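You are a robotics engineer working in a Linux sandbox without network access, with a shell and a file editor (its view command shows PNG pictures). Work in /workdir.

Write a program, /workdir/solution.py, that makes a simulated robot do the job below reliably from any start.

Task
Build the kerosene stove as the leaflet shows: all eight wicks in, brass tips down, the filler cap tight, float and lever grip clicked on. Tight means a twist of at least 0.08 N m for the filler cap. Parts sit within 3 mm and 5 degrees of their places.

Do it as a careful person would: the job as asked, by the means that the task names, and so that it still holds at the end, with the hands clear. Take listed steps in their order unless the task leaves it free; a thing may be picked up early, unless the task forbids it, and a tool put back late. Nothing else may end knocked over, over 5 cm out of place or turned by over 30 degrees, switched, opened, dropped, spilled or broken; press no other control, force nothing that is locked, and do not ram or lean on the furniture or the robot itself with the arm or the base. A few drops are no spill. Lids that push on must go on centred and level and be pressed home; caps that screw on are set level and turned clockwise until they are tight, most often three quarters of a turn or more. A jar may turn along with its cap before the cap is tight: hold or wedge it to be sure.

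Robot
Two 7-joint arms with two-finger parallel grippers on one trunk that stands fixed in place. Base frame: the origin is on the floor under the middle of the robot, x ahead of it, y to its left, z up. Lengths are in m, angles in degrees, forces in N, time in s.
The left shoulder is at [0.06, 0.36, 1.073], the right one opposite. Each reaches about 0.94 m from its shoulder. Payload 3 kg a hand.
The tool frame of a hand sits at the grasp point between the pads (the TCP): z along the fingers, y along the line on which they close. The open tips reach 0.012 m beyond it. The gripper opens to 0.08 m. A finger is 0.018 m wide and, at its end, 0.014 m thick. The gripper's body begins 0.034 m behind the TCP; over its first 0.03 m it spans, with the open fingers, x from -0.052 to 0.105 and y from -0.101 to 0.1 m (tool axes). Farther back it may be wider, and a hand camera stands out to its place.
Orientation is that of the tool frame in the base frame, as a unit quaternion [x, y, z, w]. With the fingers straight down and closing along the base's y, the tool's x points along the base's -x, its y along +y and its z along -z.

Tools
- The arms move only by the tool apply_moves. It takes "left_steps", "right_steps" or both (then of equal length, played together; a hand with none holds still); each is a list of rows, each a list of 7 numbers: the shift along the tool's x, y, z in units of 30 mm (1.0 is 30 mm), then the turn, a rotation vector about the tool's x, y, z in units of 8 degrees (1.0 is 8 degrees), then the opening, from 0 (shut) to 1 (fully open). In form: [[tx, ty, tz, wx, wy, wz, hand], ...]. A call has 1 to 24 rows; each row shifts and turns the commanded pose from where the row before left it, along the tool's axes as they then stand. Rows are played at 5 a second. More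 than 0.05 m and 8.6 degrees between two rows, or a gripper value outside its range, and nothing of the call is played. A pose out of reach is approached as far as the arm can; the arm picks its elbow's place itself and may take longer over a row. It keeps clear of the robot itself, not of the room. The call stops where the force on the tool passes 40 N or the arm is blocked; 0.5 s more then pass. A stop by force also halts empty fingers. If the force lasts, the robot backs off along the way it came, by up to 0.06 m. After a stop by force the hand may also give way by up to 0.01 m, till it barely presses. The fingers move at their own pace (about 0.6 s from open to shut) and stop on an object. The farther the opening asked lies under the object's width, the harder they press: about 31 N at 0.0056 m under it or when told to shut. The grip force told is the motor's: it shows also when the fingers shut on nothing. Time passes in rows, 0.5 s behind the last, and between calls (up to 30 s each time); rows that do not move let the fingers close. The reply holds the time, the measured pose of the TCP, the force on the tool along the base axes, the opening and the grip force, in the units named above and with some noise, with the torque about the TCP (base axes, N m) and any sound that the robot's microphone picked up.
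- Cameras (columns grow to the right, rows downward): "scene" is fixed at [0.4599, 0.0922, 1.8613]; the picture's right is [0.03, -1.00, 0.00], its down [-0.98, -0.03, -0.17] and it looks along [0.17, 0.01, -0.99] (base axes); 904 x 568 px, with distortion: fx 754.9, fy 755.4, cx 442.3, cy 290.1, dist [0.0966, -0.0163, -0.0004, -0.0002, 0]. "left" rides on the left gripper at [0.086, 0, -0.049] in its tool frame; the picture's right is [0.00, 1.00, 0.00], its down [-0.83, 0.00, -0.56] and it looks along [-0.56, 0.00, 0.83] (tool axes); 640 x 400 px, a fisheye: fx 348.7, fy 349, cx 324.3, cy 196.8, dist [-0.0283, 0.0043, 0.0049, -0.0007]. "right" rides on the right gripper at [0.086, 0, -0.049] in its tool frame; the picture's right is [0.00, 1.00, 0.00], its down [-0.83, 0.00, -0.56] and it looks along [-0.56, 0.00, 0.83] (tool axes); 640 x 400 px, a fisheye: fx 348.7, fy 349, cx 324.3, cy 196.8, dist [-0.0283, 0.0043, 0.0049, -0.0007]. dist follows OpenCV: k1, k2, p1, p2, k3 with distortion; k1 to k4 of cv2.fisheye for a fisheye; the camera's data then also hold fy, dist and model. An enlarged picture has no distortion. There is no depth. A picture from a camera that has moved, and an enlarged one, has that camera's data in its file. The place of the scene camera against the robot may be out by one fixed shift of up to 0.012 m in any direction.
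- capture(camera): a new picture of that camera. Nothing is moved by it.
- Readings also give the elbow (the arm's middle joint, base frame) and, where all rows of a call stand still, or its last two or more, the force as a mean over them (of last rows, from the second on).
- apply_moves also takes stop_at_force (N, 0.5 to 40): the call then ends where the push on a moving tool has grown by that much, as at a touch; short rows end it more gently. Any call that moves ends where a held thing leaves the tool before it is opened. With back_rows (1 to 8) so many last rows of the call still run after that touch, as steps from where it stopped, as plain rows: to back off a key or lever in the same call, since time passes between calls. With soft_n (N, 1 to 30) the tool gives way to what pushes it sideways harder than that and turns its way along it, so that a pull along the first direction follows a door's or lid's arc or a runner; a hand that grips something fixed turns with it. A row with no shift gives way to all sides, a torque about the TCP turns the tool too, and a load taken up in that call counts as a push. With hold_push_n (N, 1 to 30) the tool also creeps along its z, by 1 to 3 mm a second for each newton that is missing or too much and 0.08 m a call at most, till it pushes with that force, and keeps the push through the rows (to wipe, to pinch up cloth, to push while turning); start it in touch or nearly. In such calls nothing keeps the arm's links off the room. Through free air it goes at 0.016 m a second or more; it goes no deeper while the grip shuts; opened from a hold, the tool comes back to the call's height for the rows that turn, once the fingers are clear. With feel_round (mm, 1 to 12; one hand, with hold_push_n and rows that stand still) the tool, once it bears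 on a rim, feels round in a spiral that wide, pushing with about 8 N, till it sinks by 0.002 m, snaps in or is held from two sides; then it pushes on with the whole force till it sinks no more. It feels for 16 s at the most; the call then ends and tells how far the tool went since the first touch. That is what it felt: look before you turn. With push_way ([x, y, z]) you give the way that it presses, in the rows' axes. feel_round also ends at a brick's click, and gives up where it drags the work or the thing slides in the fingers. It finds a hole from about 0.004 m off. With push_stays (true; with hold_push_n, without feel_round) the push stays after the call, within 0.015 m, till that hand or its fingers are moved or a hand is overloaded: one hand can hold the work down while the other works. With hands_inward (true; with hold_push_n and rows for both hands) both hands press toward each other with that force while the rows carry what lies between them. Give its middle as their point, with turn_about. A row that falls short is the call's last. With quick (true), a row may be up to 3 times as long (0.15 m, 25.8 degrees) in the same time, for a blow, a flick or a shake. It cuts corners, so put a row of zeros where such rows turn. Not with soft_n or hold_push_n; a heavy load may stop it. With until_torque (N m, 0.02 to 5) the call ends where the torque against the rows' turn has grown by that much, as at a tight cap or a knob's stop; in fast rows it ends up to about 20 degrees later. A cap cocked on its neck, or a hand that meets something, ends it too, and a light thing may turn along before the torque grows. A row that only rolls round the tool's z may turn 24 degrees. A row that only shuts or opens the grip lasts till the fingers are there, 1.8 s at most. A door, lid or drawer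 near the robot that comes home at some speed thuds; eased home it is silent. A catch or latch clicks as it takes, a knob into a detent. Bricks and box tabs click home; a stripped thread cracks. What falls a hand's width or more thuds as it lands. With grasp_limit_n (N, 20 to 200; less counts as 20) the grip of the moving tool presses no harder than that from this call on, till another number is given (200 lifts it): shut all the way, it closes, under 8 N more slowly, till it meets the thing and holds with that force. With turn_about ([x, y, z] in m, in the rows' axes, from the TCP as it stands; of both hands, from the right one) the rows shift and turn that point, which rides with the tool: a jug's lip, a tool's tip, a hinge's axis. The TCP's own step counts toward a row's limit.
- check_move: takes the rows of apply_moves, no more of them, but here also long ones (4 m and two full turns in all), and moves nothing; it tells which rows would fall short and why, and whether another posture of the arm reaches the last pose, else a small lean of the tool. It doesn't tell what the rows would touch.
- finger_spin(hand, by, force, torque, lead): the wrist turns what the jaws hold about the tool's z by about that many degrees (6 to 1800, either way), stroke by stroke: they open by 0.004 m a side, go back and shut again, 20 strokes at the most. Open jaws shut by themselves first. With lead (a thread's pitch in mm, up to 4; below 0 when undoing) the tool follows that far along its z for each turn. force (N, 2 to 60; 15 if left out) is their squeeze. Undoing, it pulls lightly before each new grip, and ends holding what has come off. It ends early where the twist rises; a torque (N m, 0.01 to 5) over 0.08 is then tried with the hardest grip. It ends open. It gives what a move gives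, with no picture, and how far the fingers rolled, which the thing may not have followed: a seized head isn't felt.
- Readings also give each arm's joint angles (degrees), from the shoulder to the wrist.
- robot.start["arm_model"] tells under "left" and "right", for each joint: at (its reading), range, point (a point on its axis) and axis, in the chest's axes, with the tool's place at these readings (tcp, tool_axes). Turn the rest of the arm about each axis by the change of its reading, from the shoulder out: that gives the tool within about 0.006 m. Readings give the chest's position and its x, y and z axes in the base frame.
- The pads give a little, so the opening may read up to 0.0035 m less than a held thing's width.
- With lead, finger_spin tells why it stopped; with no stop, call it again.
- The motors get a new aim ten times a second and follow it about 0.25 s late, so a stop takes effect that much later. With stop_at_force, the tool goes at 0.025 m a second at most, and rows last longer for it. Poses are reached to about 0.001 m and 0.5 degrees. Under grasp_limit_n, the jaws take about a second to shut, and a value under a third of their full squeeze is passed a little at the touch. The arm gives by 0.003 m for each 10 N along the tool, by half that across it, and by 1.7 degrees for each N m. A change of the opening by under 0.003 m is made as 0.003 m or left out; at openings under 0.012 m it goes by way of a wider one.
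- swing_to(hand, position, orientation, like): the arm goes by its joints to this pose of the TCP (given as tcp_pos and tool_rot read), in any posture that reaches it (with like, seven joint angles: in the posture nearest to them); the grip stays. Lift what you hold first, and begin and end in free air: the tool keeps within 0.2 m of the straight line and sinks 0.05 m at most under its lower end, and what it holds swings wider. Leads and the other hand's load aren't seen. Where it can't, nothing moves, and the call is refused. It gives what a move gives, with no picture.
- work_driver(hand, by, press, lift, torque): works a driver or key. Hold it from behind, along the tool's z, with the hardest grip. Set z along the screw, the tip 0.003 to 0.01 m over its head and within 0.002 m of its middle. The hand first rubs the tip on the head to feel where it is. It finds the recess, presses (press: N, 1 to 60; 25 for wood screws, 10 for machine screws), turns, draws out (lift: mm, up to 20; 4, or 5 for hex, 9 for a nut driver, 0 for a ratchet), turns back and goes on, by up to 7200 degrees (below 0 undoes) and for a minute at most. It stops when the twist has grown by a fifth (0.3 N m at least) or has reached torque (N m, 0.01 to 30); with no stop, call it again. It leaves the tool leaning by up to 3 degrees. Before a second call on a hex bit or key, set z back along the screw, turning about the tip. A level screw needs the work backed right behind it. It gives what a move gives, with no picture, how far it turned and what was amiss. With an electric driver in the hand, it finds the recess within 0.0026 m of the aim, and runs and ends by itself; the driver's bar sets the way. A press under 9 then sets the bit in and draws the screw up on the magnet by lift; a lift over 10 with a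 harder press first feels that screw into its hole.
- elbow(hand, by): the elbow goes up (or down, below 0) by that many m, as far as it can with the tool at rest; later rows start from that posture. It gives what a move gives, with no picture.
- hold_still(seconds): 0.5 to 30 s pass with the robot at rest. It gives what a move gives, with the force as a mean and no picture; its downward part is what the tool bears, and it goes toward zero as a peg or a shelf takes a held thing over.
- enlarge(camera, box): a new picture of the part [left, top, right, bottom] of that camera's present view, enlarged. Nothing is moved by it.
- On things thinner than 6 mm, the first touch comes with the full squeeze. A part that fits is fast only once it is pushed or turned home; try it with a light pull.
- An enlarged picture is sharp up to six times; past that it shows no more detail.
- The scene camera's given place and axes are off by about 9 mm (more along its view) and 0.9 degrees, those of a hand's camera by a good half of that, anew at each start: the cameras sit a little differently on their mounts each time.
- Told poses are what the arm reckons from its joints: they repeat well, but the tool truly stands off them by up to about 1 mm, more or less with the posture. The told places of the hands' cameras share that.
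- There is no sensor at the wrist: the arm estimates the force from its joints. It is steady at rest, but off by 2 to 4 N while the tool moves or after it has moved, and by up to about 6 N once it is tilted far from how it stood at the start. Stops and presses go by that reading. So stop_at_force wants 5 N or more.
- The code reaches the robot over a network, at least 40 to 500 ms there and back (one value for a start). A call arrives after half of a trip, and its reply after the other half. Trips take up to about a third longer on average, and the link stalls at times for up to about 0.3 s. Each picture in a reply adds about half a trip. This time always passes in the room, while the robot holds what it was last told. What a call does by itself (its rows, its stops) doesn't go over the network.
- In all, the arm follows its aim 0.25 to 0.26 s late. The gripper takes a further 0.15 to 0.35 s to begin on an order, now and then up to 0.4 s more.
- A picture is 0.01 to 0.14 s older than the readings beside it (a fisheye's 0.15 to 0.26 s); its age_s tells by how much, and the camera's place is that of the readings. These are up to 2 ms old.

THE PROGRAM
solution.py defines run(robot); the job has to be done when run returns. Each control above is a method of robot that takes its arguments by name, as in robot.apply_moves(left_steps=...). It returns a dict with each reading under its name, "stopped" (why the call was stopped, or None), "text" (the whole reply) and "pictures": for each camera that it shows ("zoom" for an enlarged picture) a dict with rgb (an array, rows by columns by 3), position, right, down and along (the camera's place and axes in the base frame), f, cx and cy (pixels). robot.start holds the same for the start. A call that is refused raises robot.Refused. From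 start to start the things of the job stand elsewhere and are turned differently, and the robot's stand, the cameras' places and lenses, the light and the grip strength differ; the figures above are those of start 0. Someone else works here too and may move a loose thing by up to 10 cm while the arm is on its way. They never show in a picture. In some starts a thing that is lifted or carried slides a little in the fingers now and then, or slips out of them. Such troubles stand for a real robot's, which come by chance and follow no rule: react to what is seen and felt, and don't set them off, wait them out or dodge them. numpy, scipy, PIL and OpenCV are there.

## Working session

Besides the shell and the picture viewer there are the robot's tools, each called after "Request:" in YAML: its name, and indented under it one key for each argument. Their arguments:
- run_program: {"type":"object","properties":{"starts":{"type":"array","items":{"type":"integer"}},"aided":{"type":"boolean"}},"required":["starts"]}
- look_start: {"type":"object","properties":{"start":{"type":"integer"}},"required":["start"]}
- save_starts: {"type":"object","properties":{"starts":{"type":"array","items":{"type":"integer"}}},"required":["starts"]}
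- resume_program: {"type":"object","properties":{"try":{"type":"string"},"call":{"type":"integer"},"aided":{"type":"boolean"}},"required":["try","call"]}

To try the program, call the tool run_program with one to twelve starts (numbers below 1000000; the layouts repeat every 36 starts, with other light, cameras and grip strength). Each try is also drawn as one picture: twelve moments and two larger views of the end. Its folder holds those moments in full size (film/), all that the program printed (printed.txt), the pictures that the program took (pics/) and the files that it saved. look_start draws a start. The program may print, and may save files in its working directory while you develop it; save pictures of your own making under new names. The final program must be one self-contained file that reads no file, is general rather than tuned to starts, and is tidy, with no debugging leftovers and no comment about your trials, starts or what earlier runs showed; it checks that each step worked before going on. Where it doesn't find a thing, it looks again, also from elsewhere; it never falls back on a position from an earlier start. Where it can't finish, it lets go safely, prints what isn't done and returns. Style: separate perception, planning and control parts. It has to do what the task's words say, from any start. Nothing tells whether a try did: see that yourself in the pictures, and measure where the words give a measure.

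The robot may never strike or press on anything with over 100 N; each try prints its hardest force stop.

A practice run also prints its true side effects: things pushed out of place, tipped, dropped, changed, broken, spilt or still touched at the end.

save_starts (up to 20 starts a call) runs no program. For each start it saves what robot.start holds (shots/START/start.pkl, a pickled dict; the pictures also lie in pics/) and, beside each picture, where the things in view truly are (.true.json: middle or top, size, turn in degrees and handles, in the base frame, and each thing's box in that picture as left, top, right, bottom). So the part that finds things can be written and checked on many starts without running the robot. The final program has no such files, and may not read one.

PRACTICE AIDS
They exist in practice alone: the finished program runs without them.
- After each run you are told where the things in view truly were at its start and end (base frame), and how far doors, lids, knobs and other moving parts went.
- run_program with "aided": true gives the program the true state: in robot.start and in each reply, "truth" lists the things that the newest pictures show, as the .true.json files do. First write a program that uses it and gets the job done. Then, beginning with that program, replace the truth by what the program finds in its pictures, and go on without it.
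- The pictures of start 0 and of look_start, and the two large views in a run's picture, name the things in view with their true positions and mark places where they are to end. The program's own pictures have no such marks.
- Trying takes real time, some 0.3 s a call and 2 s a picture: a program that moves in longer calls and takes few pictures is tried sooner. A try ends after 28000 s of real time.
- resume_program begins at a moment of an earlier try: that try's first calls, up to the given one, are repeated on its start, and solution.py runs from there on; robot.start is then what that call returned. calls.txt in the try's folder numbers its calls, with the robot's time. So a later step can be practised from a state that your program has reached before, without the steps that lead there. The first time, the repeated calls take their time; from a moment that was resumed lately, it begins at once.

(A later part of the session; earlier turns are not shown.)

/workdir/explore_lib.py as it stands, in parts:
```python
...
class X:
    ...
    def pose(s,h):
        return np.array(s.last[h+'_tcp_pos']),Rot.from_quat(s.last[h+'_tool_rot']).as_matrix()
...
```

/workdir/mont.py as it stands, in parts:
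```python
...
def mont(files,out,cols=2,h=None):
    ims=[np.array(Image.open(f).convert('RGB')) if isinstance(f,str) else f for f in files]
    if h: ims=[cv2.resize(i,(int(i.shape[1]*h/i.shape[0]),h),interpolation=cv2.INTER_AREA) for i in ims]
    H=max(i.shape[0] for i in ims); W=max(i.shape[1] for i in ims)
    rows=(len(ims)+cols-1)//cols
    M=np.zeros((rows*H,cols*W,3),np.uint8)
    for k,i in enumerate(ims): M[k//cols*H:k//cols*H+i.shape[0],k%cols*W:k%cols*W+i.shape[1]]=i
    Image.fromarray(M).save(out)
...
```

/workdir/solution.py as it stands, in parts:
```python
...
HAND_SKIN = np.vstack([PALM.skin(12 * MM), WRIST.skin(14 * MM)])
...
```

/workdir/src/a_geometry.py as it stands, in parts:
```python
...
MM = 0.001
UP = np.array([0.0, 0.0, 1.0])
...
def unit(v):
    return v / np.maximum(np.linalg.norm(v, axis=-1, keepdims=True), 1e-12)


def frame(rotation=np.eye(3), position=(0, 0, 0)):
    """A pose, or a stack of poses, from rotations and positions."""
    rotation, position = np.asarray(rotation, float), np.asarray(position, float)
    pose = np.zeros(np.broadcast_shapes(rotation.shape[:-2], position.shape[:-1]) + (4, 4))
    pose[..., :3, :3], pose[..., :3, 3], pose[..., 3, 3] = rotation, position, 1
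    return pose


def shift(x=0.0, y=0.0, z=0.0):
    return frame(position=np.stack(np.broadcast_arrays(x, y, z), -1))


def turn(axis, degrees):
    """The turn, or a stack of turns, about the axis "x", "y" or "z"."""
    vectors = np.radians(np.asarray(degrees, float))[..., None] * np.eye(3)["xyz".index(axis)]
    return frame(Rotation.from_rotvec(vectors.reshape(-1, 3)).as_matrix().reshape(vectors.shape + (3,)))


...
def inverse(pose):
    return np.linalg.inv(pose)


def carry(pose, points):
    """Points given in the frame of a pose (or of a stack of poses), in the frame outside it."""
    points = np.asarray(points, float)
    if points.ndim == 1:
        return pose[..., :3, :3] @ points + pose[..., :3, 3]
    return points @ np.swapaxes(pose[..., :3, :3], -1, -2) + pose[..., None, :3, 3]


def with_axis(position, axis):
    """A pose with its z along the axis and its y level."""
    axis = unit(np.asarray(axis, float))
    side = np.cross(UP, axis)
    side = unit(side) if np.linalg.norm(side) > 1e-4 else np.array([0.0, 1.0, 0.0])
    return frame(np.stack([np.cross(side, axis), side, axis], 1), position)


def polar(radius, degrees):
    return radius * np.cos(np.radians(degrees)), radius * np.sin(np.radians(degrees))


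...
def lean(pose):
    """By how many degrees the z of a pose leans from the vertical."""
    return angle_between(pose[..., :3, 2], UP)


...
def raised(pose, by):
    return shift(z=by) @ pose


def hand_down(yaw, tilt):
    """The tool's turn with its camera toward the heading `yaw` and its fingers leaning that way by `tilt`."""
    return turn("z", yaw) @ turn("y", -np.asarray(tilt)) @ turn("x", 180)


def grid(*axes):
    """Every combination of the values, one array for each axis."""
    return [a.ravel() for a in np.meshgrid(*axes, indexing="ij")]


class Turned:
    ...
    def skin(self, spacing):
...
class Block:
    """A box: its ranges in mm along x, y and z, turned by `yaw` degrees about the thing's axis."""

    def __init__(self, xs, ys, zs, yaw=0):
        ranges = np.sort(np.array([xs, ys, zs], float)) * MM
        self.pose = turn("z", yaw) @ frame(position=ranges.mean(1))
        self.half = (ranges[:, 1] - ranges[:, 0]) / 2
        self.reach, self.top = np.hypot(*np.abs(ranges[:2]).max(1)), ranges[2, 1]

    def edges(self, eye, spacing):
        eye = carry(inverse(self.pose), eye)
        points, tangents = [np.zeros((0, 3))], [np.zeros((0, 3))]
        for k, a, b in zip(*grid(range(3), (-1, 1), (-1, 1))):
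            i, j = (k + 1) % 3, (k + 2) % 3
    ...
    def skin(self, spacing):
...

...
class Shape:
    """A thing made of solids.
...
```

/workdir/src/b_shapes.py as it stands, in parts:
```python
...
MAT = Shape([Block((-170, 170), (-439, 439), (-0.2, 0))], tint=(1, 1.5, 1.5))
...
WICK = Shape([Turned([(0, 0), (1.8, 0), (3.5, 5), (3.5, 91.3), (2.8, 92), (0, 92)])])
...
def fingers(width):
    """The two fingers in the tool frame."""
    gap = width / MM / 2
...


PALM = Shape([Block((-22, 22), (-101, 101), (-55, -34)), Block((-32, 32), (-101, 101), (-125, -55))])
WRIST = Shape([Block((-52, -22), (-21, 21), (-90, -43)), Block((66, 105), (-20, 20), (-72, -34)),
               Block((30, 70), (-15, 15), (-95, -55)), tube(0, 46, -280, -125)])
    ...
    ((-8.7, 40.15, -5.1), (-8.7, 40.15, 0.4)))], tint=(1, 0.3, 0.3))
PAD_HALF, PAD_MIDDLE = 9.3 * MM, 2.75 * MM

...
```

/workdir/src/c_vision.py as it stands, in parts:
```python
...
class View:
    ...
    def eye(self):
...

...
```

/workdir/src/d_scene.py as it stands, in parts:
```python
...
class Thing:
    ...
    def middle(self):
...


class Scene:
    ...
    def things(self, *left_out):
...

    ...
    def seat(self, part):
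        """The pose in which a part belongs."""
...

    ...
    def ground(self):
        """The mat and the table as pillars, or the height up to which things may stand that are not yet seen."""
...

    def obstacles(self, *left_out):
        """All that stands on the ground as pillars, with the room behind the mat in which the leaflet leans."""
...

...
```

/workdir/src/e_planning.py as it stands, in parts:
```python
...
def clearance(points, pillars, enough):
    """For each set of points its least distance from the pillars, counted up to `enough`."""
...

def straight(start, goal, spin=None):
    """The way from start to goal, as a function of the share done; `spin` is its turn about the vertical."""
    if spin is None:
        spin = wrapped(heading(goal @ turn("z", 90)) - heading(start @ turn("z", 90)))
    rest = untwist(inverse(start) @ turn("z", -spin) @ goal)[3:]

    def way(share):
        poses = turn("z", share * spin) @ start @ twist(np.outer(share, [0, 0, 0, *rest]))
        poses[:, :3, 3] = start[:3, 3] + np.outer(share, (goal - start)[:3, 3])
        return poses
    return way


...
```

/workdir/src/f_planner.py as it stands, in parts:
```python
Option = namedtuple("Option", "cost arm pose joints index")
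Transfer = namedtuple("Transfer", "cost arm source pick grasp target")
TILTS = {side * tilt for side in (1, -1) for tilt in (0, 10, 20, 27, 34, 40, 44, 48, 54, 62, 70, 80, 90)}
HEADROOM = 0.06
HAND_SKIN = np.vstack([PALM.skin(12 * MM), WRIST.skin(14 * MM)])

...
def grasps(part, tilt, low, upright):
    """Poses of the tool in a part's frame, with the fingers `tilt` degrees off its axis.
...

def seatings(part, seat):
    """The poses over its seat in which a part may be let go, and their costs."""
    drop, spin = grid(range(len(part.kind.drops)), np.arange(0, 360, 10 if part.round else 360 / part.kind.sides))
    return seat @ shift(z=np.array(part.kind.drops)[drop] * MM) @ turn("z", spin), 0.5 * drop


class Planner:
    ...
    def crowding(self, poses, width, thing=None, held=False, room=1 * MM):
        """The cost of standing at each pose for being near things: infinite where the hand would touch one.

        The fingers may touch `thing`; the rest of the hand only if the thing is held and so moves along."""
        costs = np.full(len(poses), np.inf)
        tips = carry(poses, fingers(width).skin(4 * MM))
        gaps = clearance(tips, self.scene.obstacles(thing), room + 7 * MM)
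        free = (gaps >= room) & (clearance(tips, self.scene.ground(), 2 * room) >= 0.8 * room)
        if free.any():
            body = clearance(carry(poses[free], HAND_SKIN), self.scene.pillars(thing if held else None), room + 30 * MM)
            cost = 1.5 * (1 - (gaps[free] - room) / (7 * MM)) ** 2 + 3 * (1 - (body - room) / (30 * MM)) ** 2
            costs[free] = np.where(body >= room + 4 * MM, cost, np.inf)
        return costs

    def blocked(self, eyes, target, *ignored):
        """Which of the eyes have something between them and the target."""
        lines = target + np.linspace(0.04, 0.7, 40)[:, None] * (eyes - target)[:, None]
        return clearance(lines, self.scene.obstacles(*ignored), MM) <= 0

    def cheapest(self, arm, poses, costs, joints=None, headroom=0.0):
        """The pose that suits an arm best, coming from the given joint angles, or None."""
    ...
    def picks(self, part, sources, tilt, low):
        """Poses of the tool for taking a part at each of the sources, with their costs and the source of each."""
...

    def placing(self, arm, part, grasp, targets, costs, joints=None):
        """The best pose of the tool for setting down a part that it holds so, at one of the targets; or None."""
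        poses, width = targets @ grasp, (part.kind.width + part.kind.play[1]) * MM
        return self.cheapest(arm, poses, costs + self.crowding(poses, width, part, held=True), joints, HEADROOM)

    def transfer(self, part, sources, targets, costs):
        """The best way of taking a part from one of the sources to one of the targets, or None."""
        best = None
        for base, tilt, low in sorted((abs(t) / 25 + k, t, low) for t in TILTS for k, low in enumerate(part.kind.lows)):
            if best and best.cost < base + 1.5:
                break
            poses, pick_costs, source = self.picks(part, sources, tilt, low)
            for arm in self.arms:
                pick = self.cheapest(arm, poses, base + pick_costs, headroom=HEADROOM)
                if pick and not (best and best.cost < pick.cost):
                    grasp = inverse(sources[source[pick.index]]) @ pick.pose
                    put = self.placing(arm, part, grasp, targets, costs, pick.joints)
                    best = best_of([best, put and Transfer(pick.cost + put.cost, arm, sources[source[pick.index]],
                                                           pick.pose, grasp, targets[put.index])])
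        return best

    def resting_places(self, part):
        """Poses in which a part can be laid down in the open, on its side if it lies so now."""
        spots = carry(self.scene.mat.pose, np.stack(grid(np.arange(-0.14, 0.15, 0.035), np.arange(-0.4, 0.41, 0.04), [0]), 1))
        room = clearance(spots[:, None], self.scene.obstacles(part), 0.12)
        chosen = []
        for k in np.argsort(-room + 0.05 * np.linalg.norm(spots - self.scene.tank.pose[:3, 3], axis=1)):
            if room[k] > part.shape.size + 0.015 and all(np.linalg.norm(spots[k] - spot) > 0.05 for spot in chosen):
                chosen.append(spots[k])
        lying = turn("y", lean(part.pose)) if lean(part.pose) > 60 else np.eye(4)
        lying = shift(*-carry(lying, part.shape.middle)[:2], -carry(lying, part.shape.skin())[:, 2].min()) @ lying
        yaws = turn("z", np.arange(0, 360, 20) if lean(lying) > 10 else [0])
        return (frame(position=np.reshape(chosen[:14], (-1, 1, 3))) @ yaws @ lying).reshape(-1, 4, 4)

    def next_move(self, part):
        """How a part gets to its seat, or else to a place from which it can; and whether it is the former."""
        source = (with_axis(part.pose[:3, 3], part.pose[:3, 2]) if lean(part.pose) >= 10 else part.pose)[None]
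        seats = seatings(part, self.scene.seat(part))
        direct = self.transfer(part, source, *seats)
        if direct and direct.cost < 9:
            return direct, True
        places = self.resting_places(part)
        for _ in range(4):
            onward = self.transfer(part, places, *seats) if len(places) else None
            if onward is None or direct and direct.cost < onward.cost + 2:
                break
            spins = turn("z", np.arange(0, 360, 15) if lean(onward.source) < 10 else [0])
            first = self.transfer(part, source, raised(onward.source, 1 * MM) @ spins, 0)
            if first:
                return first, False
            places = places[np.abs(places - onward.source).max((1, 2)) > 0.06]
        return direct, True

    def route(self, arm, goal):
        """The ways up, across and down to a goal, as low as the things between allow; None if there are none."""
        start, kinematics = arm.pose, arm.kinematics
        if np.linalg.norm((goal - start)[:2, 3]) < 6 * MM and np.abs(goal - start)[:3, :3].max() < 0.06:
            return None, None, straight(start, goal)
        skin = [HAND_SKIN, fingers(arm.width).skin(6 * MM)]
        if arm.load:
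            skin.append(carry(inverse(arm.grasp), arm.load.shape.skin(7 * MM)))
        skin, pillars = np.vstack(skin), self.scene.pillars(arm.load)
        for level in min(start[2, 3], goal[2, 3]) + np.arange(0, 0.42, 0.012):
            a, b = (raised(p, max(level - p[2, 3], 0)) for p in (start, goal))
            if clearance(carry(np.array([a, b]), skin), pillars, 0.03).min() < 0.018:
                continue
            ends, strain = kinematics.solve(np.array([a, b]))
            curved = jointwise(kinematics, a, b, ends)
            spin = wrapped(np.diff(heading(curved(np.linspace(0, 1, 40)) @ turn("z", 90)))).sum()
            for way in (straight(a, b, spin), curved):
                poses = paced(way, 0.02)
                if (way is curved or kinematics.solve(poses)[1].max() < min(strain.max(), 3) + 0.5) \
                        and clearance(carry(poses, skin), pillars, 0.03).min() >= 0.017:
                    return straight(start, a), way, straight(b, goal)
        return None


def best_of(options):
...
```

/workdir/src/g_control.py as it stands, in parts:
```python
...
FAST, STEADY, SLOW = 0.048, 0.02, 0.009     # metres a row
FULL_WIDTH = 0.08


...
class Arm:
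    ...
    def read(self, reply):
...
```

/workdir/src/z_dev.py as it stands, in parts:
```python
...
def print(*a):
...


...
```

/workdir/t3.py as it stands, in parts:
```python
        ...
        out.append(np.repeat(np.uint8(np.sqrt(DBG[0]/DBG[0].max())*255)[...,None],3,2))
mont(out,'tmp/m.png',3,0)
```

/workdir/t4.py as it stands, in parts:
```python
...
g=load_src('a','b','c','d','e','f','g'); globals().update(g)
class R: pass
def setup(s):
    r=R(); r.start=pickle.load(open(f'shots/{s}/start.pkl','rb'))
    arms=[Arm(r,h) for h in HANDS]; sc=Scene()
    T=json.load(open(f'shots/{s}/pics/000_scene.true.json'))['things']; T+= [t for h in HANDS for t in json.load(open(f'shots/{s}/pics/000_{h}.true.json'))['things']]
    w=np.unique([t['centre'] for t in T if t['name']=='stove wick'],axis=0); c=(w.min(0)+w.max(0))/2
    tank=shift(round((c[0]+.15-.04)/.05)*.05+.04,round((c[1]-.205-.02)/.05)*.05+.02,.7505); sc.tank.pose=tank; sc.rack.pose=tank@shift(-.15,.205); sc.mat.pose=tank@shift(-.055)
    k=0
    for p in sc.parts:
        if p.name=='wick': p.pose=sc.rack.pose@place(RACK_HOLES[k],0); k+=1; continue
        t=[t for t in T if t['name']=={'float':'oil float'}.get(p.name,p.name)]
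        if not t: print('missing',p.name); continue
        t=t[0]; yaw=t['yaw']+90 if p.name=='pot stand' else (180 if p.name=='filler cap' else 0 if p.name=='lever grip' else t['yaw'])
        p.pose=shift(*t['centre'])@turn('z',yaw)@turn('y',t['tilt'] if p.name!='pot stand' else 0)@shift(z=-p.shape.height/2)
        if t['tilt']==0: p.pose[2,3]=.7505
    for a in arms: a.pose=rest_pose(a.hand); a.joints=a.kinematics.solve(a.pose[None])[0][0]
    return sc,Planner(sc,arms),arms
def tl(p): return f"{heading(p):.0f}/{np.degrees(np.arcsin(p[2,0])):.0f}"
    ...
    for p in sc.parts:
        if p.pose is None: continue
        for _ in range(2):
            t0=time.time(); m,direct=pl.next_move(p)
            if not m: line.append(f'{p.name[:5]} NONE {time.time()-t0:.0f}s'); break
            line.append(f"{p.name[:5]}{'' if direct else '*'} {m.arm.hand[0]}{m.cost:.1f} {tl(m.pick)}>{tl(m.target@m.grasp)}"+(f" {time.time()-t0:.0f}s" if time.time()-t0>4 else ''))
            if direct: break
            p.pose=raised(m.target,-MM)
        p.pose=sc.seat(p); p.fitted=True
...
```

```bash
cd /workdir && python3 - <<'E'
p='src/f_planner.py'; s=open(p).read()
s=s.replace('Transfer = namedtuple("Transfer", "cost arm source pick grasp target")','Transfer = namedtuple("Transfer", "cost arm part source pick grasp target final", defaults=[False])')
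a=s.index('    def transfer(self'); b=s.index('    def route(self')
s=s[:a]+'''    def transfer(self, part, sources, targets, costs):
        """The best way of taking a part from one of the sources to one of the targets, or None."""
        best = None
        for base, tilt, low in sorted((abs(t) / 25 + k, t, low) for t in TILTS for k, low in enumerate(part.kind.lows)):
            if best and best.cost < base + 1.5:
                break
            arms = self.arms
            if len(sources) > 1:
                arms = [a for a in arms if self.placing(a, part, grasps(part, tilt, low, True)[0], targets, costs)]
            if not arms:
                continue
            poses, pick_costs, source = self.picks(part, sources, tilt, low)
            for arm in arms:
                pick = self.cheapest(arm, poses, base + pick_costs, headroom=HEADROOM)
                if pick and not (best and best.cost < pick.cost):
                    start = sources[source[pick.index]]
                    grasp = inverse(start) @ pick.pose
                    put = self.placing(arm, part, grasp, targets, costs, pick.joints)
                    if put:
                        best = best_of([best, Transfer(pick.cost + put.cost, arm, part, start, pick.pose, grasp,
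                                                       targets[put.index])])
        return best

    def free_spots(self, part, margin):
        """Points on the mat where a part has that margin all round, and how much room each has."""
        spots = np.stack(grid(np.arange(-0.16, 0.17, 0.016), np.arange(-0.43, 0.44, 0.02), [0]), 1)
        spots = carry(self.scene.mat.pose, spots[np.all(np.abs(spots[:, :2]) < MAT.solids[0].half[:2] - part.shape.radius, 1)])
        room = clearance(spots[:, None], self.scene.obstacles(part), 0.15)
        for other in self.scene.things(part):
            room = np.minimum(room, np.linalg.norm((spots - other.middle)[:, :2], axis=1) - other.shape.radius)
        free = room > (part.shape.radius if lean(part.pose) < 60 else part.shape.size) + margin
        return spots[free], room[free]

    def resting_places(self, part):
        """Poses in which a part can be laid down in the open, on its side if it lies so now."""
        spots, room = self.free_spots(part, 15 * MM)
        chosen = []
        for spot in spots[np.argsort(0.05 * np.linalg.norm(spots - self.scene.tank.pose[:3, 3], axis=1) - room)]:
            if all(np.linalg.norm(spot - other) > 0.045 for other in chosen):
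                chosen.append(spot)
        lying = turn("y", lean(part.pose)) if lean(part.pose) > 60 else np.eye(4)
        lying = shift(*-carry(lying, part.shape.middle)[:2], -carry(lying, part.shape.skin())[:, 2].min()) @ lying
        yaws = turn("z", np.arange(0, 360, 20) if lean(lying) > 10 else [0])
        return (frame(position=np.reshape(chosen[:16], (-1, 1, 3))) @ yaws @ lying).reshape(-1, 4, 4)

    def toward_seat(self, part):
        """The transfer of a part to its seat, or else to a place from which it can get there; or None."""
        seats = seatings(part, self.scene.seat(part))
        direct = self.transfer(part, as_source(part), *seats)
        if not direct or direct.cost > 9:
            places = self.resting_places(part)
            for _ in range(3):
                onward = self.transfer(part, places, *seats) if len(places) else None
                if onward is None or direct and direct.cost < onward.cost + 2:
                    break
                spins = turn("z", np.arange(0, 360, 10) if lean(onward.source) < 10 else [0])
                first = self.transfer(part, as_source(part), raised(onward.source, 1 * MM) @ spins, 0)
                if first:
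                    return first
                places = places[np.abs(places - onward.source).max((1, 2)) > 0.06]
        return direct and direct._replace(final=True)

    def out_of_the_way(self, other, busy):
        """The transfer of a standing part to a spot farther from the busy points, or None."""
        spots, room = self.free_spots(other, 12 * MM)
        now, *apart = np.linalg.norm((np.vstack([other.middle, spots])[:, None] - busy)[..., :2], axis=2).min(1)
        gain = np.minimum(np.array(apart) - now, 0.12) + 0.3 * np.minimum(room - other.shape.radius, 0.05)
        best = [k for k in np.argsort(-gain)[:8] if apart[k] > now + 0.02]
        if not best:
            return None
        targets = frame(position=spots[best, None] + 1.5 * MM * UP) @ turn("z", np.arange(0, 360, 30))
        return self.transfer(other, as_source(other), targets.reshape(-1, 4, 4), np.repeat(-40 * (gain[best] - gain.max()), 12))

    def next_move(self, part):
        """The next transfer that gets a part nearer to its seat, if need be by clearing the way; or None."""
        move = self.toward_seat(part)
        if move:
            return move
        busy = np.array([part.middle, self.scene.seat(part)[:3, 3]])
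        gaps = {other: np.linalg.norm((other.middle - busy)[:, :2], axis=1).min() - other.shape.radius
                for other in self.scene.things(part, self.scene.tank, self.scene.rack)
                if not other.fitted and other.shape is not WICK and lean(other.pose) < 10}
        moves = []
        for other in sorted(gaps, key=gaps.get)[:3]:
            move, stood = gaps[other] < 0.16 and self.out_of_the_way(other, busy), other.pose
            if move:
                moves.append(move)
                other.pose = move.target
                helps = self.toward_seat(part)
                other.pose = stood
                if helps:
                    return move
        return moves[0] if moves else None

'''+s[b:]
s=s.replace('''def seatings(''','''def as_source(part):
    """A part's pose as a stack of one, with its y level unless it is upright."""
    level = part.round and lean(part.pose) >= 10
    return (with_axis(part.pose[:3, 3], part.pose[:3, 2]) if level else part.pose)[None]


def seatings(''')
open(p,'w').write(s)
p='t4.py'; s=open(p).read()
s=s.replace("range(2):","range(4):").replace("m,direct=pl.next_move(p)","m=pl.next_move(p); direct=m and m.final").replace('''f"{p.name[:5]}{'' if''','''f"{m.part.name[:5]}{'' if''').replace("p.pose=raised(m.target,-MM)","m.part.pose=raised(m.target,-MM)")
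s=s.replace("            line.append(f\"{m.part","            if not direct or m.cost>4 or p.small: line.append(f\"{m.part")
s=s.replace("if p.pose is None: continue","if p.pose is None or (FAST_ and not p.small): continue").replace("class R: pass","class R: pass\nimport os; FAST_=os.environ.get('SMALL')")
open(p,'w').write(s)
E
export OMP_NUM_THREADS=1 OPENBLAS_NUM_THREADS=1; (SMALL=1 python3 t4.py 1 0 3 4 5 > tmp/o1.txt 2>&1 & SMALL=1 python3 t4.py 2 33 6 8 9 > tmp/o2.txt 2>&1; wait); cat tmp/o1.txt tmp/o2.txt
```

```text
Still running in the background as job /tmp/bash_jobs.1000/7ce59854911d (pid 3434).
```

```bash
cd /workdir && cat tmp/o1.txt tmp/o2.txt
```

```text
1 [0.84 0.02] pot s* l0.5 90/0>90/0 18s | lever l5.3 120/27>-20/27 5s | float* r11.4 14/48>100/48 8s | float r7.2 100/56>-150/-40 | fille l2.3 180/-20>0/10
0 [0.74 0.07] lever l0.6 110/0>50/0 | outer* r2.0 -70/0>-70/0 94s | outer* l0.9 40/0>160/0 106s | inner* r0.4 -102/0>-100/0 71s | float NONE 37s | fille r2.2 -0/37>180/0
3 [ 0.74 -0.03] lever l3.8 180/-20>120/-20 | float* r6.2 169/-6>-60/-6 11s | float r6.9 120/52>-150/-44 | inner* r0.3 -139/0>-150/0 11s | fille NONE 6s
4 [0.64 0.02] lever l1.2 120/0>150/0 | inner* r0.5 -23/0>-30/0 125s | outer* l0.7 50/0>20/0 95s | fille* r1.0 -160/0>140/0 70s | float NONE 34s | fille r1.1 140/0>180/0
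5 [0.79 0.07] lever l1.4 150/-10>150/-10 | float* r5.6 20/26>120/26 9s | float r6.3 120/52>-120/-44 | fille l0.6 20/0>-0/0
2 [ 0.74 -0.08] lever* l5.1 180/-5>-120/-5 25s | lever l5.2 -120/45>130/-40 | fille* r6.0 -130/-27>-130/-27 97s | outer* r0.4 -80/0>-50/0 63s | float NONE 36s | fille l0.8 160/0>180/0
33 [ 0.54 -0.13] fille* r2.6 -110/-10>-110/-10 21s | pot s* l0.4 42/0>60/0 14s | lever NONE 7s | float* r6.2 -8/34>120/34 12s | float r6.7 120/52>-50/-44 | fille r0.9 -110/0>180/0
6 [ 0.69 -0.08] lever l1.1 130/0>-120/0 | outer* r0.4 -80/0>-50/0 90s | inner* r0.3 -136/0>-140/0 71s | float NONE 38s | fille r3.0 -170/-20>-170/-20
8 [ 0.79 -0.03] lever l1.9 140/-20>160/-20 | float r1.4 -140/-10>-150/-10 | fille NONE 5s
9 [0.79 0.07] lever l6.0 -140/-10>-120/-10 | float r7.9 -40/48>-0/48 | fille l0.7 -160/0>180/0
```

```bash
cd /workdir
cat > t7.py <<'E'
from t4 import *
import io,contextlib
out=[]
for s in range(36):
    with contextlib.redirect_stdout(io.StringIO()): sc,pl,arms=setup(s)
    im=np.full((220,470,3),255,np.uint8); c=sc.tank.pose[:3,3]
    def px(p): return np.int32(np.stack([235-(p[...,1]-c[1])*500,80-(p[...,0]-c[0])*500],-1))
    cv2.rectangle(im,tuple(px(c+[.115,.439,0]).tolist()),tuple(px(c+[-.225,-.439,0]).tolist()),(200,200,200))
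    for t in sc.things():
        if t.pose is None: continue
        q=px(carry(t.pose,t.shape.skin(2*MM))); col={'lever grip':(255,0,0),'float':(0,0,255),'filler cap':(220,170,0),'wick':(0,0,0)}.get(t.name,(140,160,140))
        q=q[(q[:,0]>=0)&(q[:,0]<470)&(q[:,1]>=0)&(q[:,1]<220)]; im[q[:,1],q[:,0]]=col
    cv2.putText(im,str(s),(5,210),0,.7,(0,0,0),2); out.append(im[:, 20:400] if 0 else im)
mont(out,'tmp/m.png',4,0)
E
python3 t7.py
```

```text
(no output)
```

View /workdir/tmp/m.png

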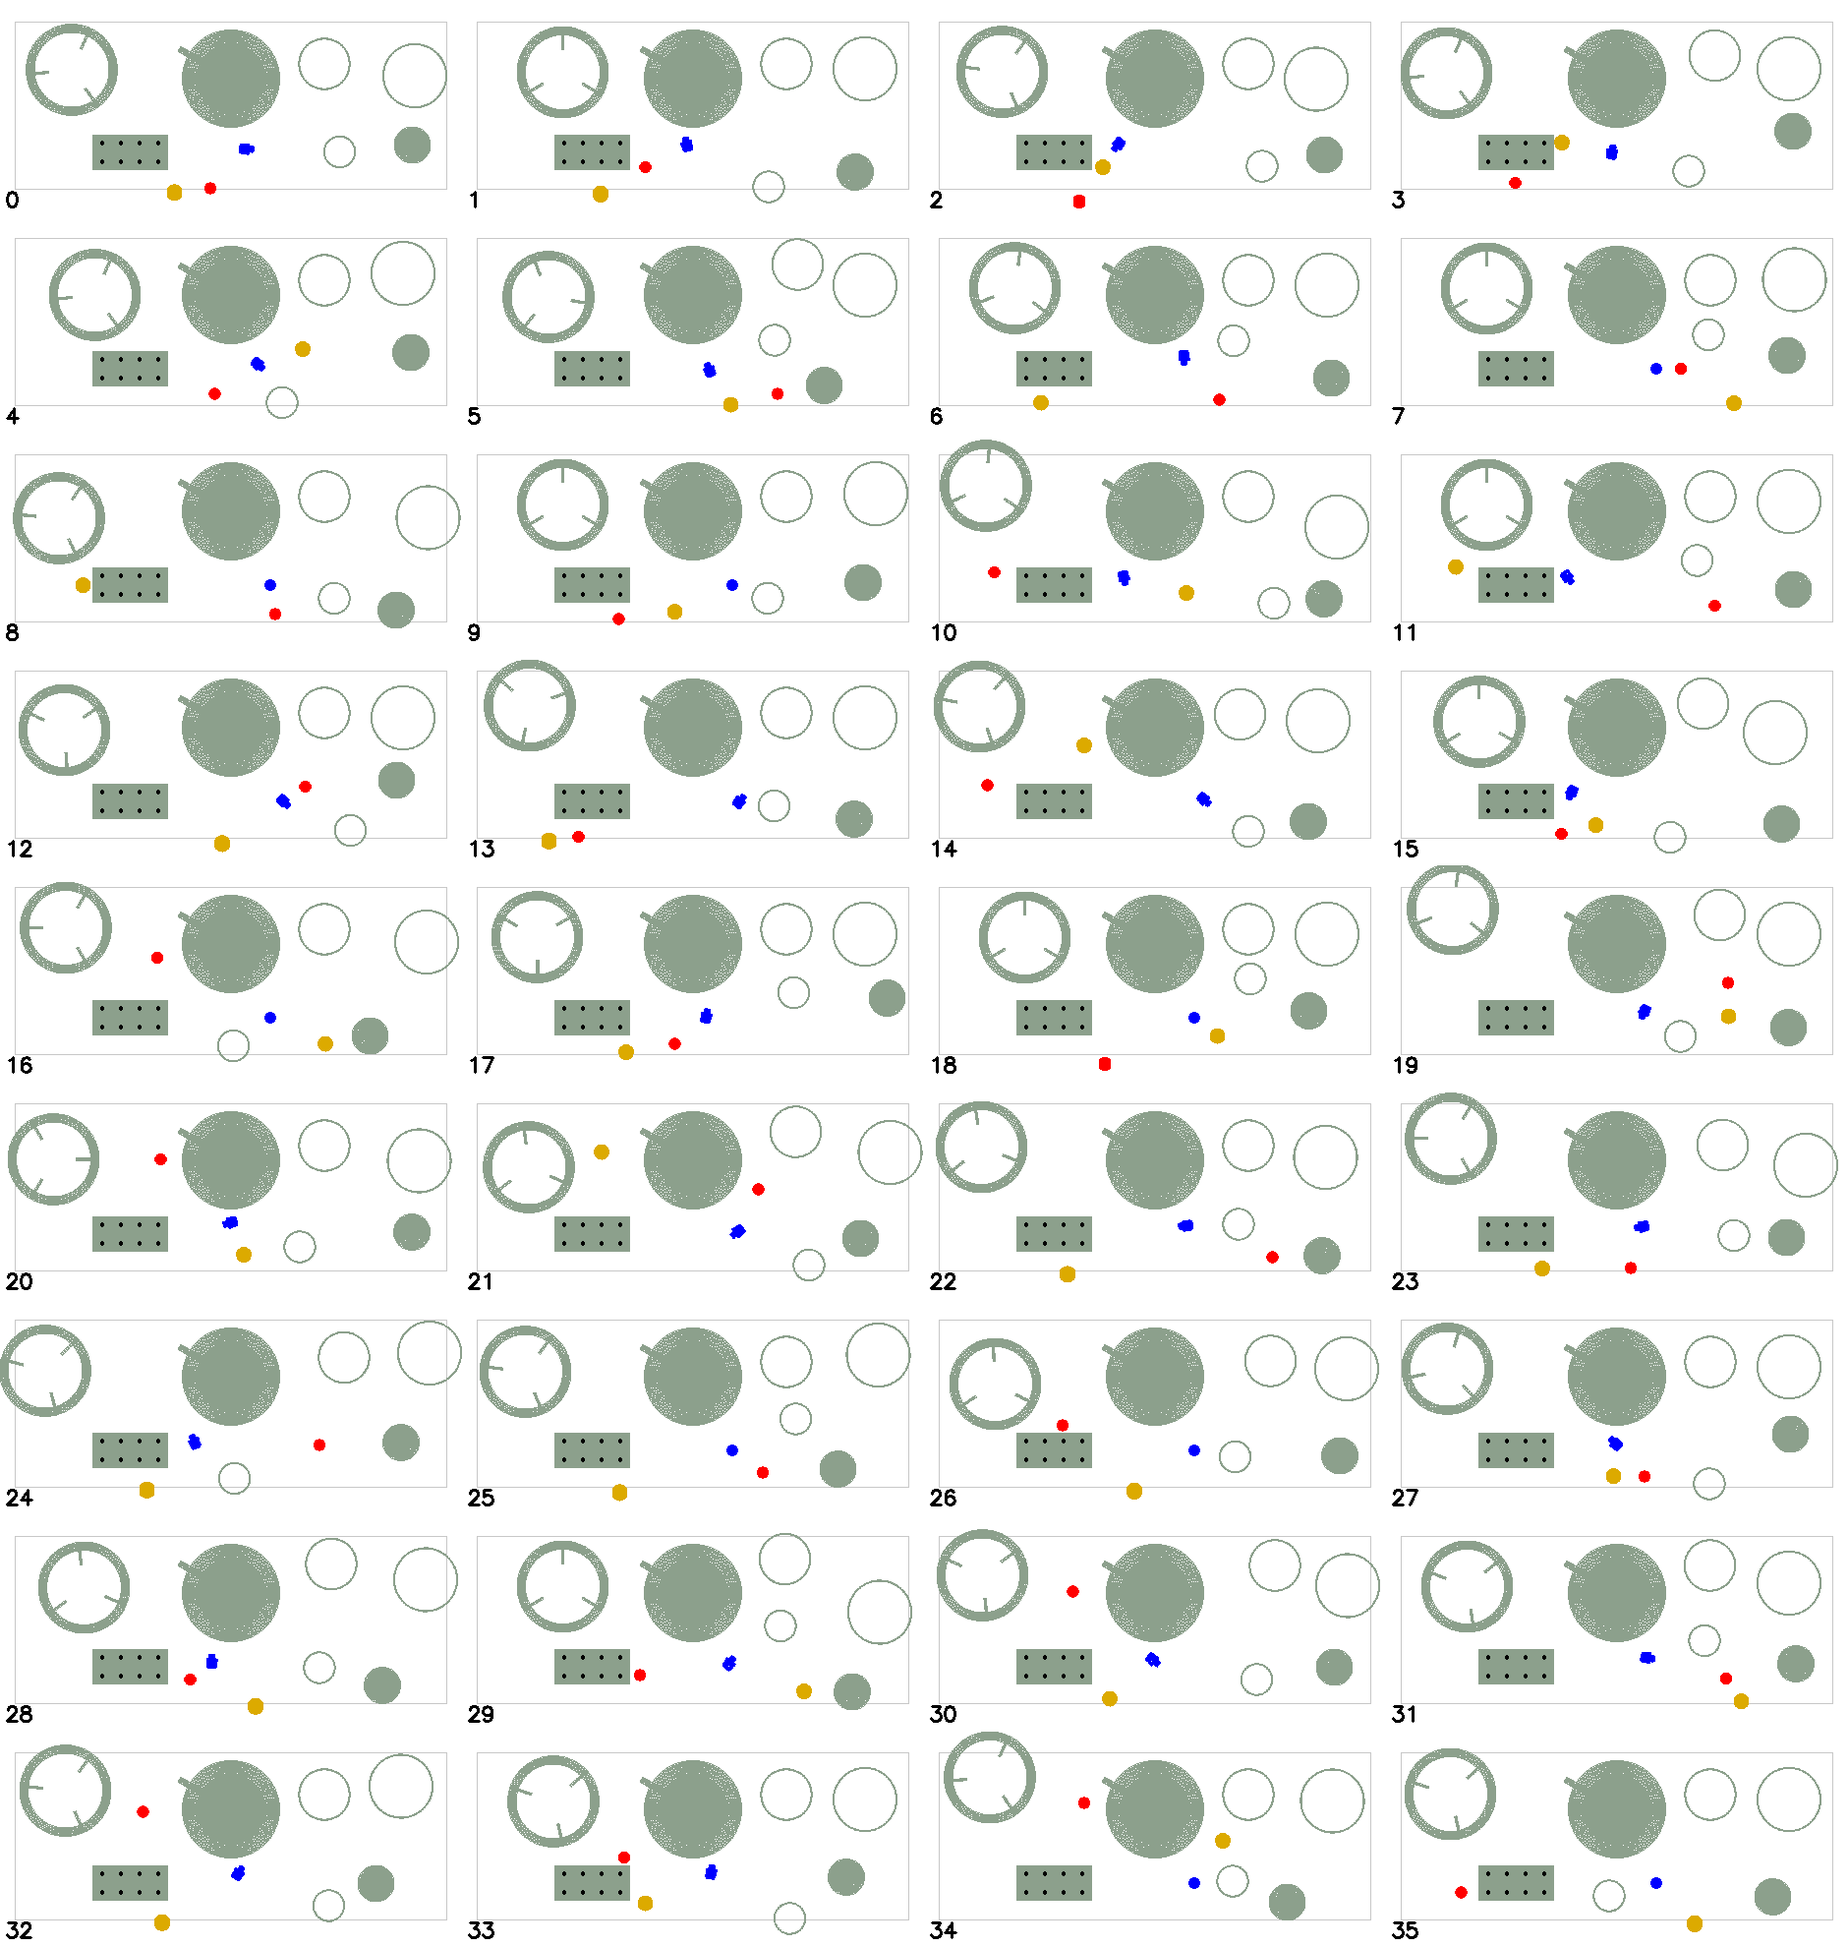

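```bash
cd /workdir && python3 - <<'E'
p='src/b_shapes.py'; s=open(p).read()
s=s.replace("PALM = Shape([Block((-22, 22), (-101, 101), (-55, -34)), Block((-32, 32), (-101, 101), (-125, -55))])",
"""PALM = Shape([Block((-half, half), (-101, 101), (back, front))
              for half, back, front in ((22, -48, -34), (25, -62, -48), (28, -77, -62), (32, -125, -77))])""")
open(p,'w').write(s)
E
cat > t8.py <<'E'
from t4 import *
import io,contextlib
print(len(HAND_SKIN))
for s in map(int,sys.argv[1:]):
    with contextlib.redirect_stdout(io.StringIO()): sc,pl,arms=setup(s)
    row=[]
    for p in sc.parts[:3]:
        if p.pose is None or p.pose[0,3]-sc.tank.pose[0,3]<-.21: continue
        w={'lever grip':23,'float':30,'filler cap':30}[p.name]; top={'lever grip':13,'float':5,'filler cap':7}[p.name]; res=[]
        for rolls,offs in (((0,),(0,)),((-10,10),(0,)),((0,),(-18,18))):
            yaw,tilt,roll,off,low=grid(np.arange(0,360,10),(-20,-10,0,10,20,30,40,48),rolls,offs,(1.5,top) if rolls==(0,) else (top,))
            W=(w+10+2*abs(offs[0]))*MM
            P=shift(*p.middle[:2],sc.floor)@hand_down(yaw,tilt)@turn('x',roll)@shift(y=off*MM,z=-PAD_MIDDLE)
            P=shift(z=sc.floor+(low-(2 if rolls!=(0,) else 0))*MM-carry(P,fingers(w*MM).skin(10*MM))[...,2].min(1))@P
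            c=pl.crowding(P,W,p); res.append(int(np.isfinite(c).sum()))
            if res[0]>12: break
        row.append(f'{p.name[:5]} {res}')
    print(s,row,flush=True)
E
export OMP_NUM_THREADS=1 OPENBLAS_NUM_THREADS=1; time (python3 t8.py `seq 0 17` > tmp/o1.txt 2>&1 & python3 t8.py `seq 18 35` > tmp/o2.txt 2>&1; wait); cat tmp/o1.txt tmp/o2.txt
```

```text
1884
0 ['float [110]']
1 ['lever [36]', 'float [53]']
2 ['float [2, 10, 3]', 'fille [5, 20, 26]']
3 ['float [85]', 'fille [0, 0, 0]']
4 ['lever [171]', 'float [1, 1, 3]', 'fille [23]']
5 ['lever [211]', 'float [101]']
6 ['float [18]']
7 ['lever [65]', 'float [39]']
8 ['lever [259]', 'float [56]', 'fille [0, 0, 0]']
9 ['float [0, 2, 2]', 'fille [303]']
10 ['lever [22]', 'float [4, 19, 5]', 'fille [206]']
11 ['lever [174]', 'float [0, 1, 0]', 'fille [2, 6, 8]']
12 ['lever [57]', 'float [163]']
13 ['float [0, 1, 2]']
14 ['lever [11, 18, 30]', 'float [34]', 'fille [7, 31, 12]']
15 ['float [0, 3, 0]', 'fille [171]']
16 ['lever [5, 20, 22]', 'float [29]', 'fille [527]']
17 ['lever [320]', 'float [109]']
1884
18 ['float [91]', 'fille [307]']
19 ['lever [54]', 'float [0, 1, 4]', 'fille [172]']
20 ['lever [47]', 'float [26]', 'fille [115]']
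21 ['lever [32]', 'float [154]', 'fille [0, 3, 2]']
22 ['lever [153]', 'float [10, 28, 16]']
23 ['float [94]']
24 ['lever [525]', 'float [0, 3, 0]']
25 ['lever [276]', 'float [123]']
26 ['lever [0, 0, 0]', 'float [2, 10, 10]']
27 ['lever [257]', 'float [54]', 'fille [322]']
28 ['lever [85]', 'float [20]']
29 ['lever [0, 1, 14]', 'float [63]', 'fille [403]']
30 ['lever [27]', 'float [84]']
31 ['lever [116]', 'float [25]']
32 ['lever [5, 11, 13]', 'float [70]']
33 ['lever [0, 0, 0]', 'float [77]', 'fille [83]']
34 ['lever [16]', 'float [10, 11, 15]', 'fille [0, 0, 0]']
35 ['lever [66]', 'float [57]']
real	0m39.260s
user	1m12.118s
sys	0m3.953s
```

```bash
cd /workdir && python3 - <<'E'
p='src/a_geometry.py'; s=open(p).read()
s=s.replace('''    """A box: its ranges in mm along x, y and z, turned by `yaw` degrees about the thing's axis."""

    def __init__(self, xs, ys, zs, yaw=0):
        ranges = np.sort(np.array([xs, ys, zs], float)) * MM
        self.pose = turn("z", yaw) @ frame(position=ranges.mean(1))''','''    """A box: its ranges in mm along x, y and z, turned by `yaw` about the thing's axis and by `pitch` about its own y."""

    def __init__(self, xs, ys, zs, yaw=0, pitch=0):
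        ranges = np.sort(np.array([xs, ys, zs], float)) * MM
        self.pose = turn("z", yaw) @ frame(position=ranges.mean(1)) @ turn("y", pitch)''')
open(p,'w').write(s)
p='src/e_planning.py'; s=open(p).read()
s=s.replace('''def straight(''','''def gaps_at(poses, skin, pillars, least, enough):
    """The clearance of a skin at each pose; where that is under `least`, a sparse part of the skin tells."""
    gaps = np.full(len(poses), enough)
    for step in (23, 5, 1):
        open_ = gaps >= least
        if open_.any():
            gaps[open_] = clearance(carry(poses[open_], skin[::step]), pillars, enough if step == 1 else least)
    return gaps


def straight(''')
open(p,'w').write(s)
p='src/f_planner.py'; s=open(p).read()
a=s.index("        costs = np.full(len(poses), np.inf)"); b=s.index("    def blocked")
s=s[:a]+'''        costs, fingertips = np.zeros(len(poses)), fingers(width).skin(4 * MM)
        for skin, pillars, least, span, weight in (
                (HAND_SKIN, self.scene.pillars(thing if held else None), room + 3.5 * MM, 25 * MM, 3),
                (fingertips, self.scene.obstacles(thing), room, 7 * MM, 1.5),
                (fingertips, self.scene.ground(), 0.8 * room, 1 * MM, 0)):
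            free = np.isfinite(costs)
            gaps = gaps_at(poses[free], skin, pillars, least, least + span)
            costs[free] += np.where(gaps >= least, weight * (1 - (gaps - least) / span) ** 2, np.inf)
        return costs

'''+s[b:]
s=s.replace('''        if not direct or direct.cost > 9:
            places''','''        if (not direct or direct.cost > 9) and self.can_take(part):
            places''')
s=s.replace('''    def placing(self''','''    def can_take(self, part):
        return any(np.isfinite(self.picks(part, as_source(part), tilt, low)[1]).any()
                   for tilt in TILTS for low in part.kind.lows)

    def placing(self''')
a=s.index("    def next_move"); b=s.index("    def route(self")
s=s[:a]+'''    def openness(self, part, points):
        """How much room there is for the hand's body round each point."""
        radius, angle = grid((0.02, 0.045, 0.07, 0.1), np.arange(0, 360, 20))
        around = points[:, None] * [1, 1, 0] + np.stack([*polar(radius, angle), self.scene.floor + 0.04 + 0 * angle], 1)
        return (clearance(around[..., None, :], self.scene.obstacles(part), 0.02) / 0.02 * (0.13 - radius)).sum(1)

    def shove(self, part):
        """A push with a fingertip that takes a part into more open space, or None."""
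        skin, obstacles = carry(part.pose, part.shape.skin(4 * MM)), self.scene.obstacles(part)
        ways, lengths = grid(np.arange(0, 360, 15), (0.02, 0.035, 0.05, 0.07))
        moves = np.stack([*polar(lengths, ways), 0 * ways], 1)
        swept = clearance(skin + np.linspace(0.2, 1, 7)[:, None, None, None] * moves[:, None], obstacles, 2 * MM).min(0)
        inside = MAT.solids[0].half[:2] - np.abs(carry(inverse(self.scene.mat.pose), part.middle + moves)[:, :2])
        gain = self.openness(part, part.middle + moves) - self.openness(part, part.middle[None])
        usable = (swept >= clearance(skin, obstacles, 2 * MM) - 0.3 * MM) & (inside.min(1) > part.shape.size) & (gain > 0.05)
        best = None
        for k in np.flatnonzero(usable)[np.argsort(-gain[usable])]:
            if best and best.cost < 2.5 - 3 * gain[k]:
                break
            for width, side in ((FULL_WIDTH, 1), (FULL_WIDTH, -1), (10 * MM, 0)):
                poses, costs = pushes(skin, ways[k], width, side)
                for share in (0, 1, 0.5, 0.25, 0.75):
                    free = np.isfinite(costs)
                    moved = frame(position=share * (moves[k] + PUSH_GAP * unit(moves[k]))) @ poses[free]
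                    costs[free] += self.crowding(moved, width, part if share else None, held=share > 0) / 5
                for arm in self.arms:
                    push = self.cheapest(arm, poses, costs - 3 * gain[k], headroom=HEADROOM)
                    best = best_of([best, push and Shove(push.cost, arm, part, push.pose, moves[k], width)])
        return best

    def next_move(self, part):
        """The next transfer or shove that gets a part nearer to its seat, if need be by clearing the way; or None."""
        move = self.toward_seat(part)
        if move:
            return move
        busy = np.array([part.middle, self.scene.seat(part)[:3, 3]])
        gaps = {other: np.linalg.norm((other.middle - busy)[:, :2], axis=1).min() - other.shape.radius
                for other in self.scene.things(part, self.scene.tank, self.scene.rack)
                if not other.fitted and other.shape is not WICK and lean(other.pose) < 10}
        moves = []
        for other in sorted(gaps, key=gaps.get)[:3]:
            move, stood = gaps[other] < 0.13 and self.out_of_the_way(other, busy), other.pose
            if move:
                moves.append(move)
                other.pose = move.target
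                helps = self.toward_seat(part)
                other.pose = stood
                if helps:
                    return move
        loose = part.pose[2, 3] < self.scene.floor + 0.03 and (part.small or lean(part.pose) > 60)
        return loose and self.shove(part) or next(iter(moves), None)

'''+s[b:]
s=s.replace('''def as_source(''','''def pushes(skin, way, width, side):
    """Poses of the tool just behind a thing that is to be pushed toward the heading `way`, and their costs.

    It is pushed by the finger on that `side`, or by both where that is 0."""
    face, tilt, roll, height = grid((0, 90, 180, 270), (-20, -10, 0, 12, 24, 36, 45), side * np.array([0, 10, 20, 28]), (0.1, 0.45))
    turns, ahead = hand_down(face, tilt) @ turn("x", roll), carry(turn("z", -way), skin)
    tips = np.vstack([block.skin(4 * MM) for block in fingers(width).solids[::4] if side * block.pose[1, 3] >= 0])
    tips = carry(turns, tips)
    z = ahead[:, 2].min() + np.maximum(height * np.ptp(ahead[:, 2]), 2 * MM) - tips[..., 2].min(1)
    touching = tips[..., 2] + z[:, None] < ahead[:, 2].max()
    x = ahead[:, 0].min() - PUSH_GAP - np.where(touching, tips[..., 0], -1).max(1)
    y = (ahead[:, 1].min() + ahead[:, 1].max()) / 2 - (tips[..., 1] * touching).sum(1) / touching.sum(1)
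    return turn("z", way) @ shift(x, y, z) @ turns, np.abs(tilt) / 40 + np.abs(roll) / 20 + 2 * height + 0.5 * abs(side)


def as_source(''')
s=s.replace('HEADROOM = 0.06\n','HEADROOM, PUSH_GAP = 0.06, 4 * MM\n').replace('TILTS = {','Shove = namedtuple("Shove", "cost arm part start move width")\nTILTS = {')
open(p,'w').write(s)
p='src/g_control.py'; s=open(p).read()
s=s.replace("FULL_WIDTH = 0.08\n",""); open(p,'w').write(s)
p='src/b_shapes.py'; s=open(p).read()
s=s.replace("Block((66, 105), (-20, 20), (-72, -34))","Block((71, 101), (-17, 17), (-65, -37), pitch=-34)").replace("PAD_HALF, PAD_MIDDLE = 9.3 * MM, 2.75 * MM","FULL_WIDTH, PAD_HALF, PAD_MIDDLE = 0.08, 9.3 * MM, 2.75 * MM")
open(p,'w').write(s)
p='t4.py'; s=open(p).read()
s=s.replace("m=pl.next_move(p); direct=m and m.final","""m=pl.next_move(p)
            if isinstance(m,Shove):
                line.append(f"SHOVE {p.name[:5]} {m.cost:.1f} {(m.move[:2]*1e3).round()} {tl(m.start)}/{np.degrees(np.arcsin(m.start[2,1])):.0f} w{m.width} {time.time()-t0:.0f}s"); p.pose=frame(position=m.move)@p.pose; continue
            direct=m and m.final""").replace("range(4):","range(6):")
open(p,'w').write(s)
E
python3 -c "
from t4 import *
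s=WRIST.solids[1].skin(1); print(s.min(0),s.max(0)); print((hand_down(0,0)@turn('x',20)@shift(y=.05))[:3,3])"; ls runs/00[4-8]*/pics | head -60; cat body.py | head -30
```

```text
[ 0.06573574 -0.017      -0.07099442] [ 0.10626426  0.017      -0.03100558]
[ 0.         -0.04698463 -0.01710101]
runs/004_start21/pics:
000_left.json
000_left.png
000_right.json
000_right.png
000_scene.json
000_scene.png
001_zoom.json
001_zoom.png
002_zoom.json
002_zoom.png
003_zoom.json
003_zoom.png
004_zoom.json
004_zoom.png
005_zoom.json
005_zoom.png
006_zoom.json
006_zoom.png
007_zoom.json
007_zoom.png
008_zoom.json
008_zoom.png
009_zoom.json
009_zoom.png
010_zoom.json
010_zoom.png

runs/005_start13/pics:
000_left.json
000_left.png
000_right.json
000_right.png
000_scene.json
000_scene.png
009_left.json
009_left.png
010_zoom.json
010_zoom.png
011_zoom.json
011_zoom.png
012_zoom.json
012_zoom.png
013_scene.json
013_scene.png

runs/006_start13/pics:
000_left.json
000_left.png
000_right.json
000_right.png
000_scene.json
000_scene.png
005_zoom.json
005_zoom.png
006_zoom.json
006_zoom.png
011_zoom.json
011_zoom.png
012_zoom.json
def run(robot):
    x=X(robot); T=[0.64,0.02]
    def up(h,z=0.98): p=x.cmd[h][0]; x.move(h,[p[0],p[1],z],step=0.02)
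    def down(h,z,F=8,step=0.004): p=x.cmd[h][0]; x.move(h,[p[0],p[1],z],step=step,stop_at_force=F)
    def pick(h,P,op,yaw,tilt=0):
        x.move(h,[P[0],P[1],0.98],tool_R(yaw,tilt),op=op); x.move(h,[P[0],P[1],P[2]+0.02]); x.move(h,P,step=0.01); x.grip(h,0)
    h='left'
    x.move('right',[0.45,-0.35,1.08])
    pick(h,[0.527,0.348,0.7655],0.55,180); up(h)
    P=pol(T,0.084,180,0)
    x.move(h,[P[0],P[1],0.98],tool_R(204,0)); x.move(h,[P[0],P[1],0.835],step=0.02)
    down(h,0.818,8); truth(x,['filler cap'])
    for k in range(14):
        z=x.pose(h)[0][2]
        raw(x,h,[[0,0,0.002,0,0,0.75,0]]*8,until_torque=0.25); st=x.last['stopped']
        x.last=robot.hold_still(seconds=0.5); print('  rest',x.last[h+'_torque'],x.last[h+'_wrist_force'])
        truth(x,['filler cap','stove wick0'])
        x.grip(h,0.44)
        if st: break
        x.move(h,[P[0],P[1],0.8235],tool_R(204,0)); x.grip(h,0)
    zoom(x,h,'capdone',[P[0],P[1],0.815],0.04)
    up(h)
    for i,(wy,a) in enumerate([(0.168,22.5),(0.206,67.5)]):
        pick(h,[0.471,wy,0.843],0.2,180); up(h,0.96)
        P=pol(T,0.042,a,0)+[0.0025*i,0,0]
        x.move(h,[P[0],P[1],0.96]); x.move(h,[P[0],P[1],0.935]); zoom(x,h,f'wick{i}',[P[0],P[1],0.87],0.06)
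        down(h,0.89 if i else 0.8495,10,0.008); x.grip(h,0.17); up(h,0.92)
    truth(x,['stove wick'])
    x.move(h,[0.45,0.3,1.05])
    pL,RL=cam_pose_tool([0.64,0.02,0.87],0.28,130,-30)
```

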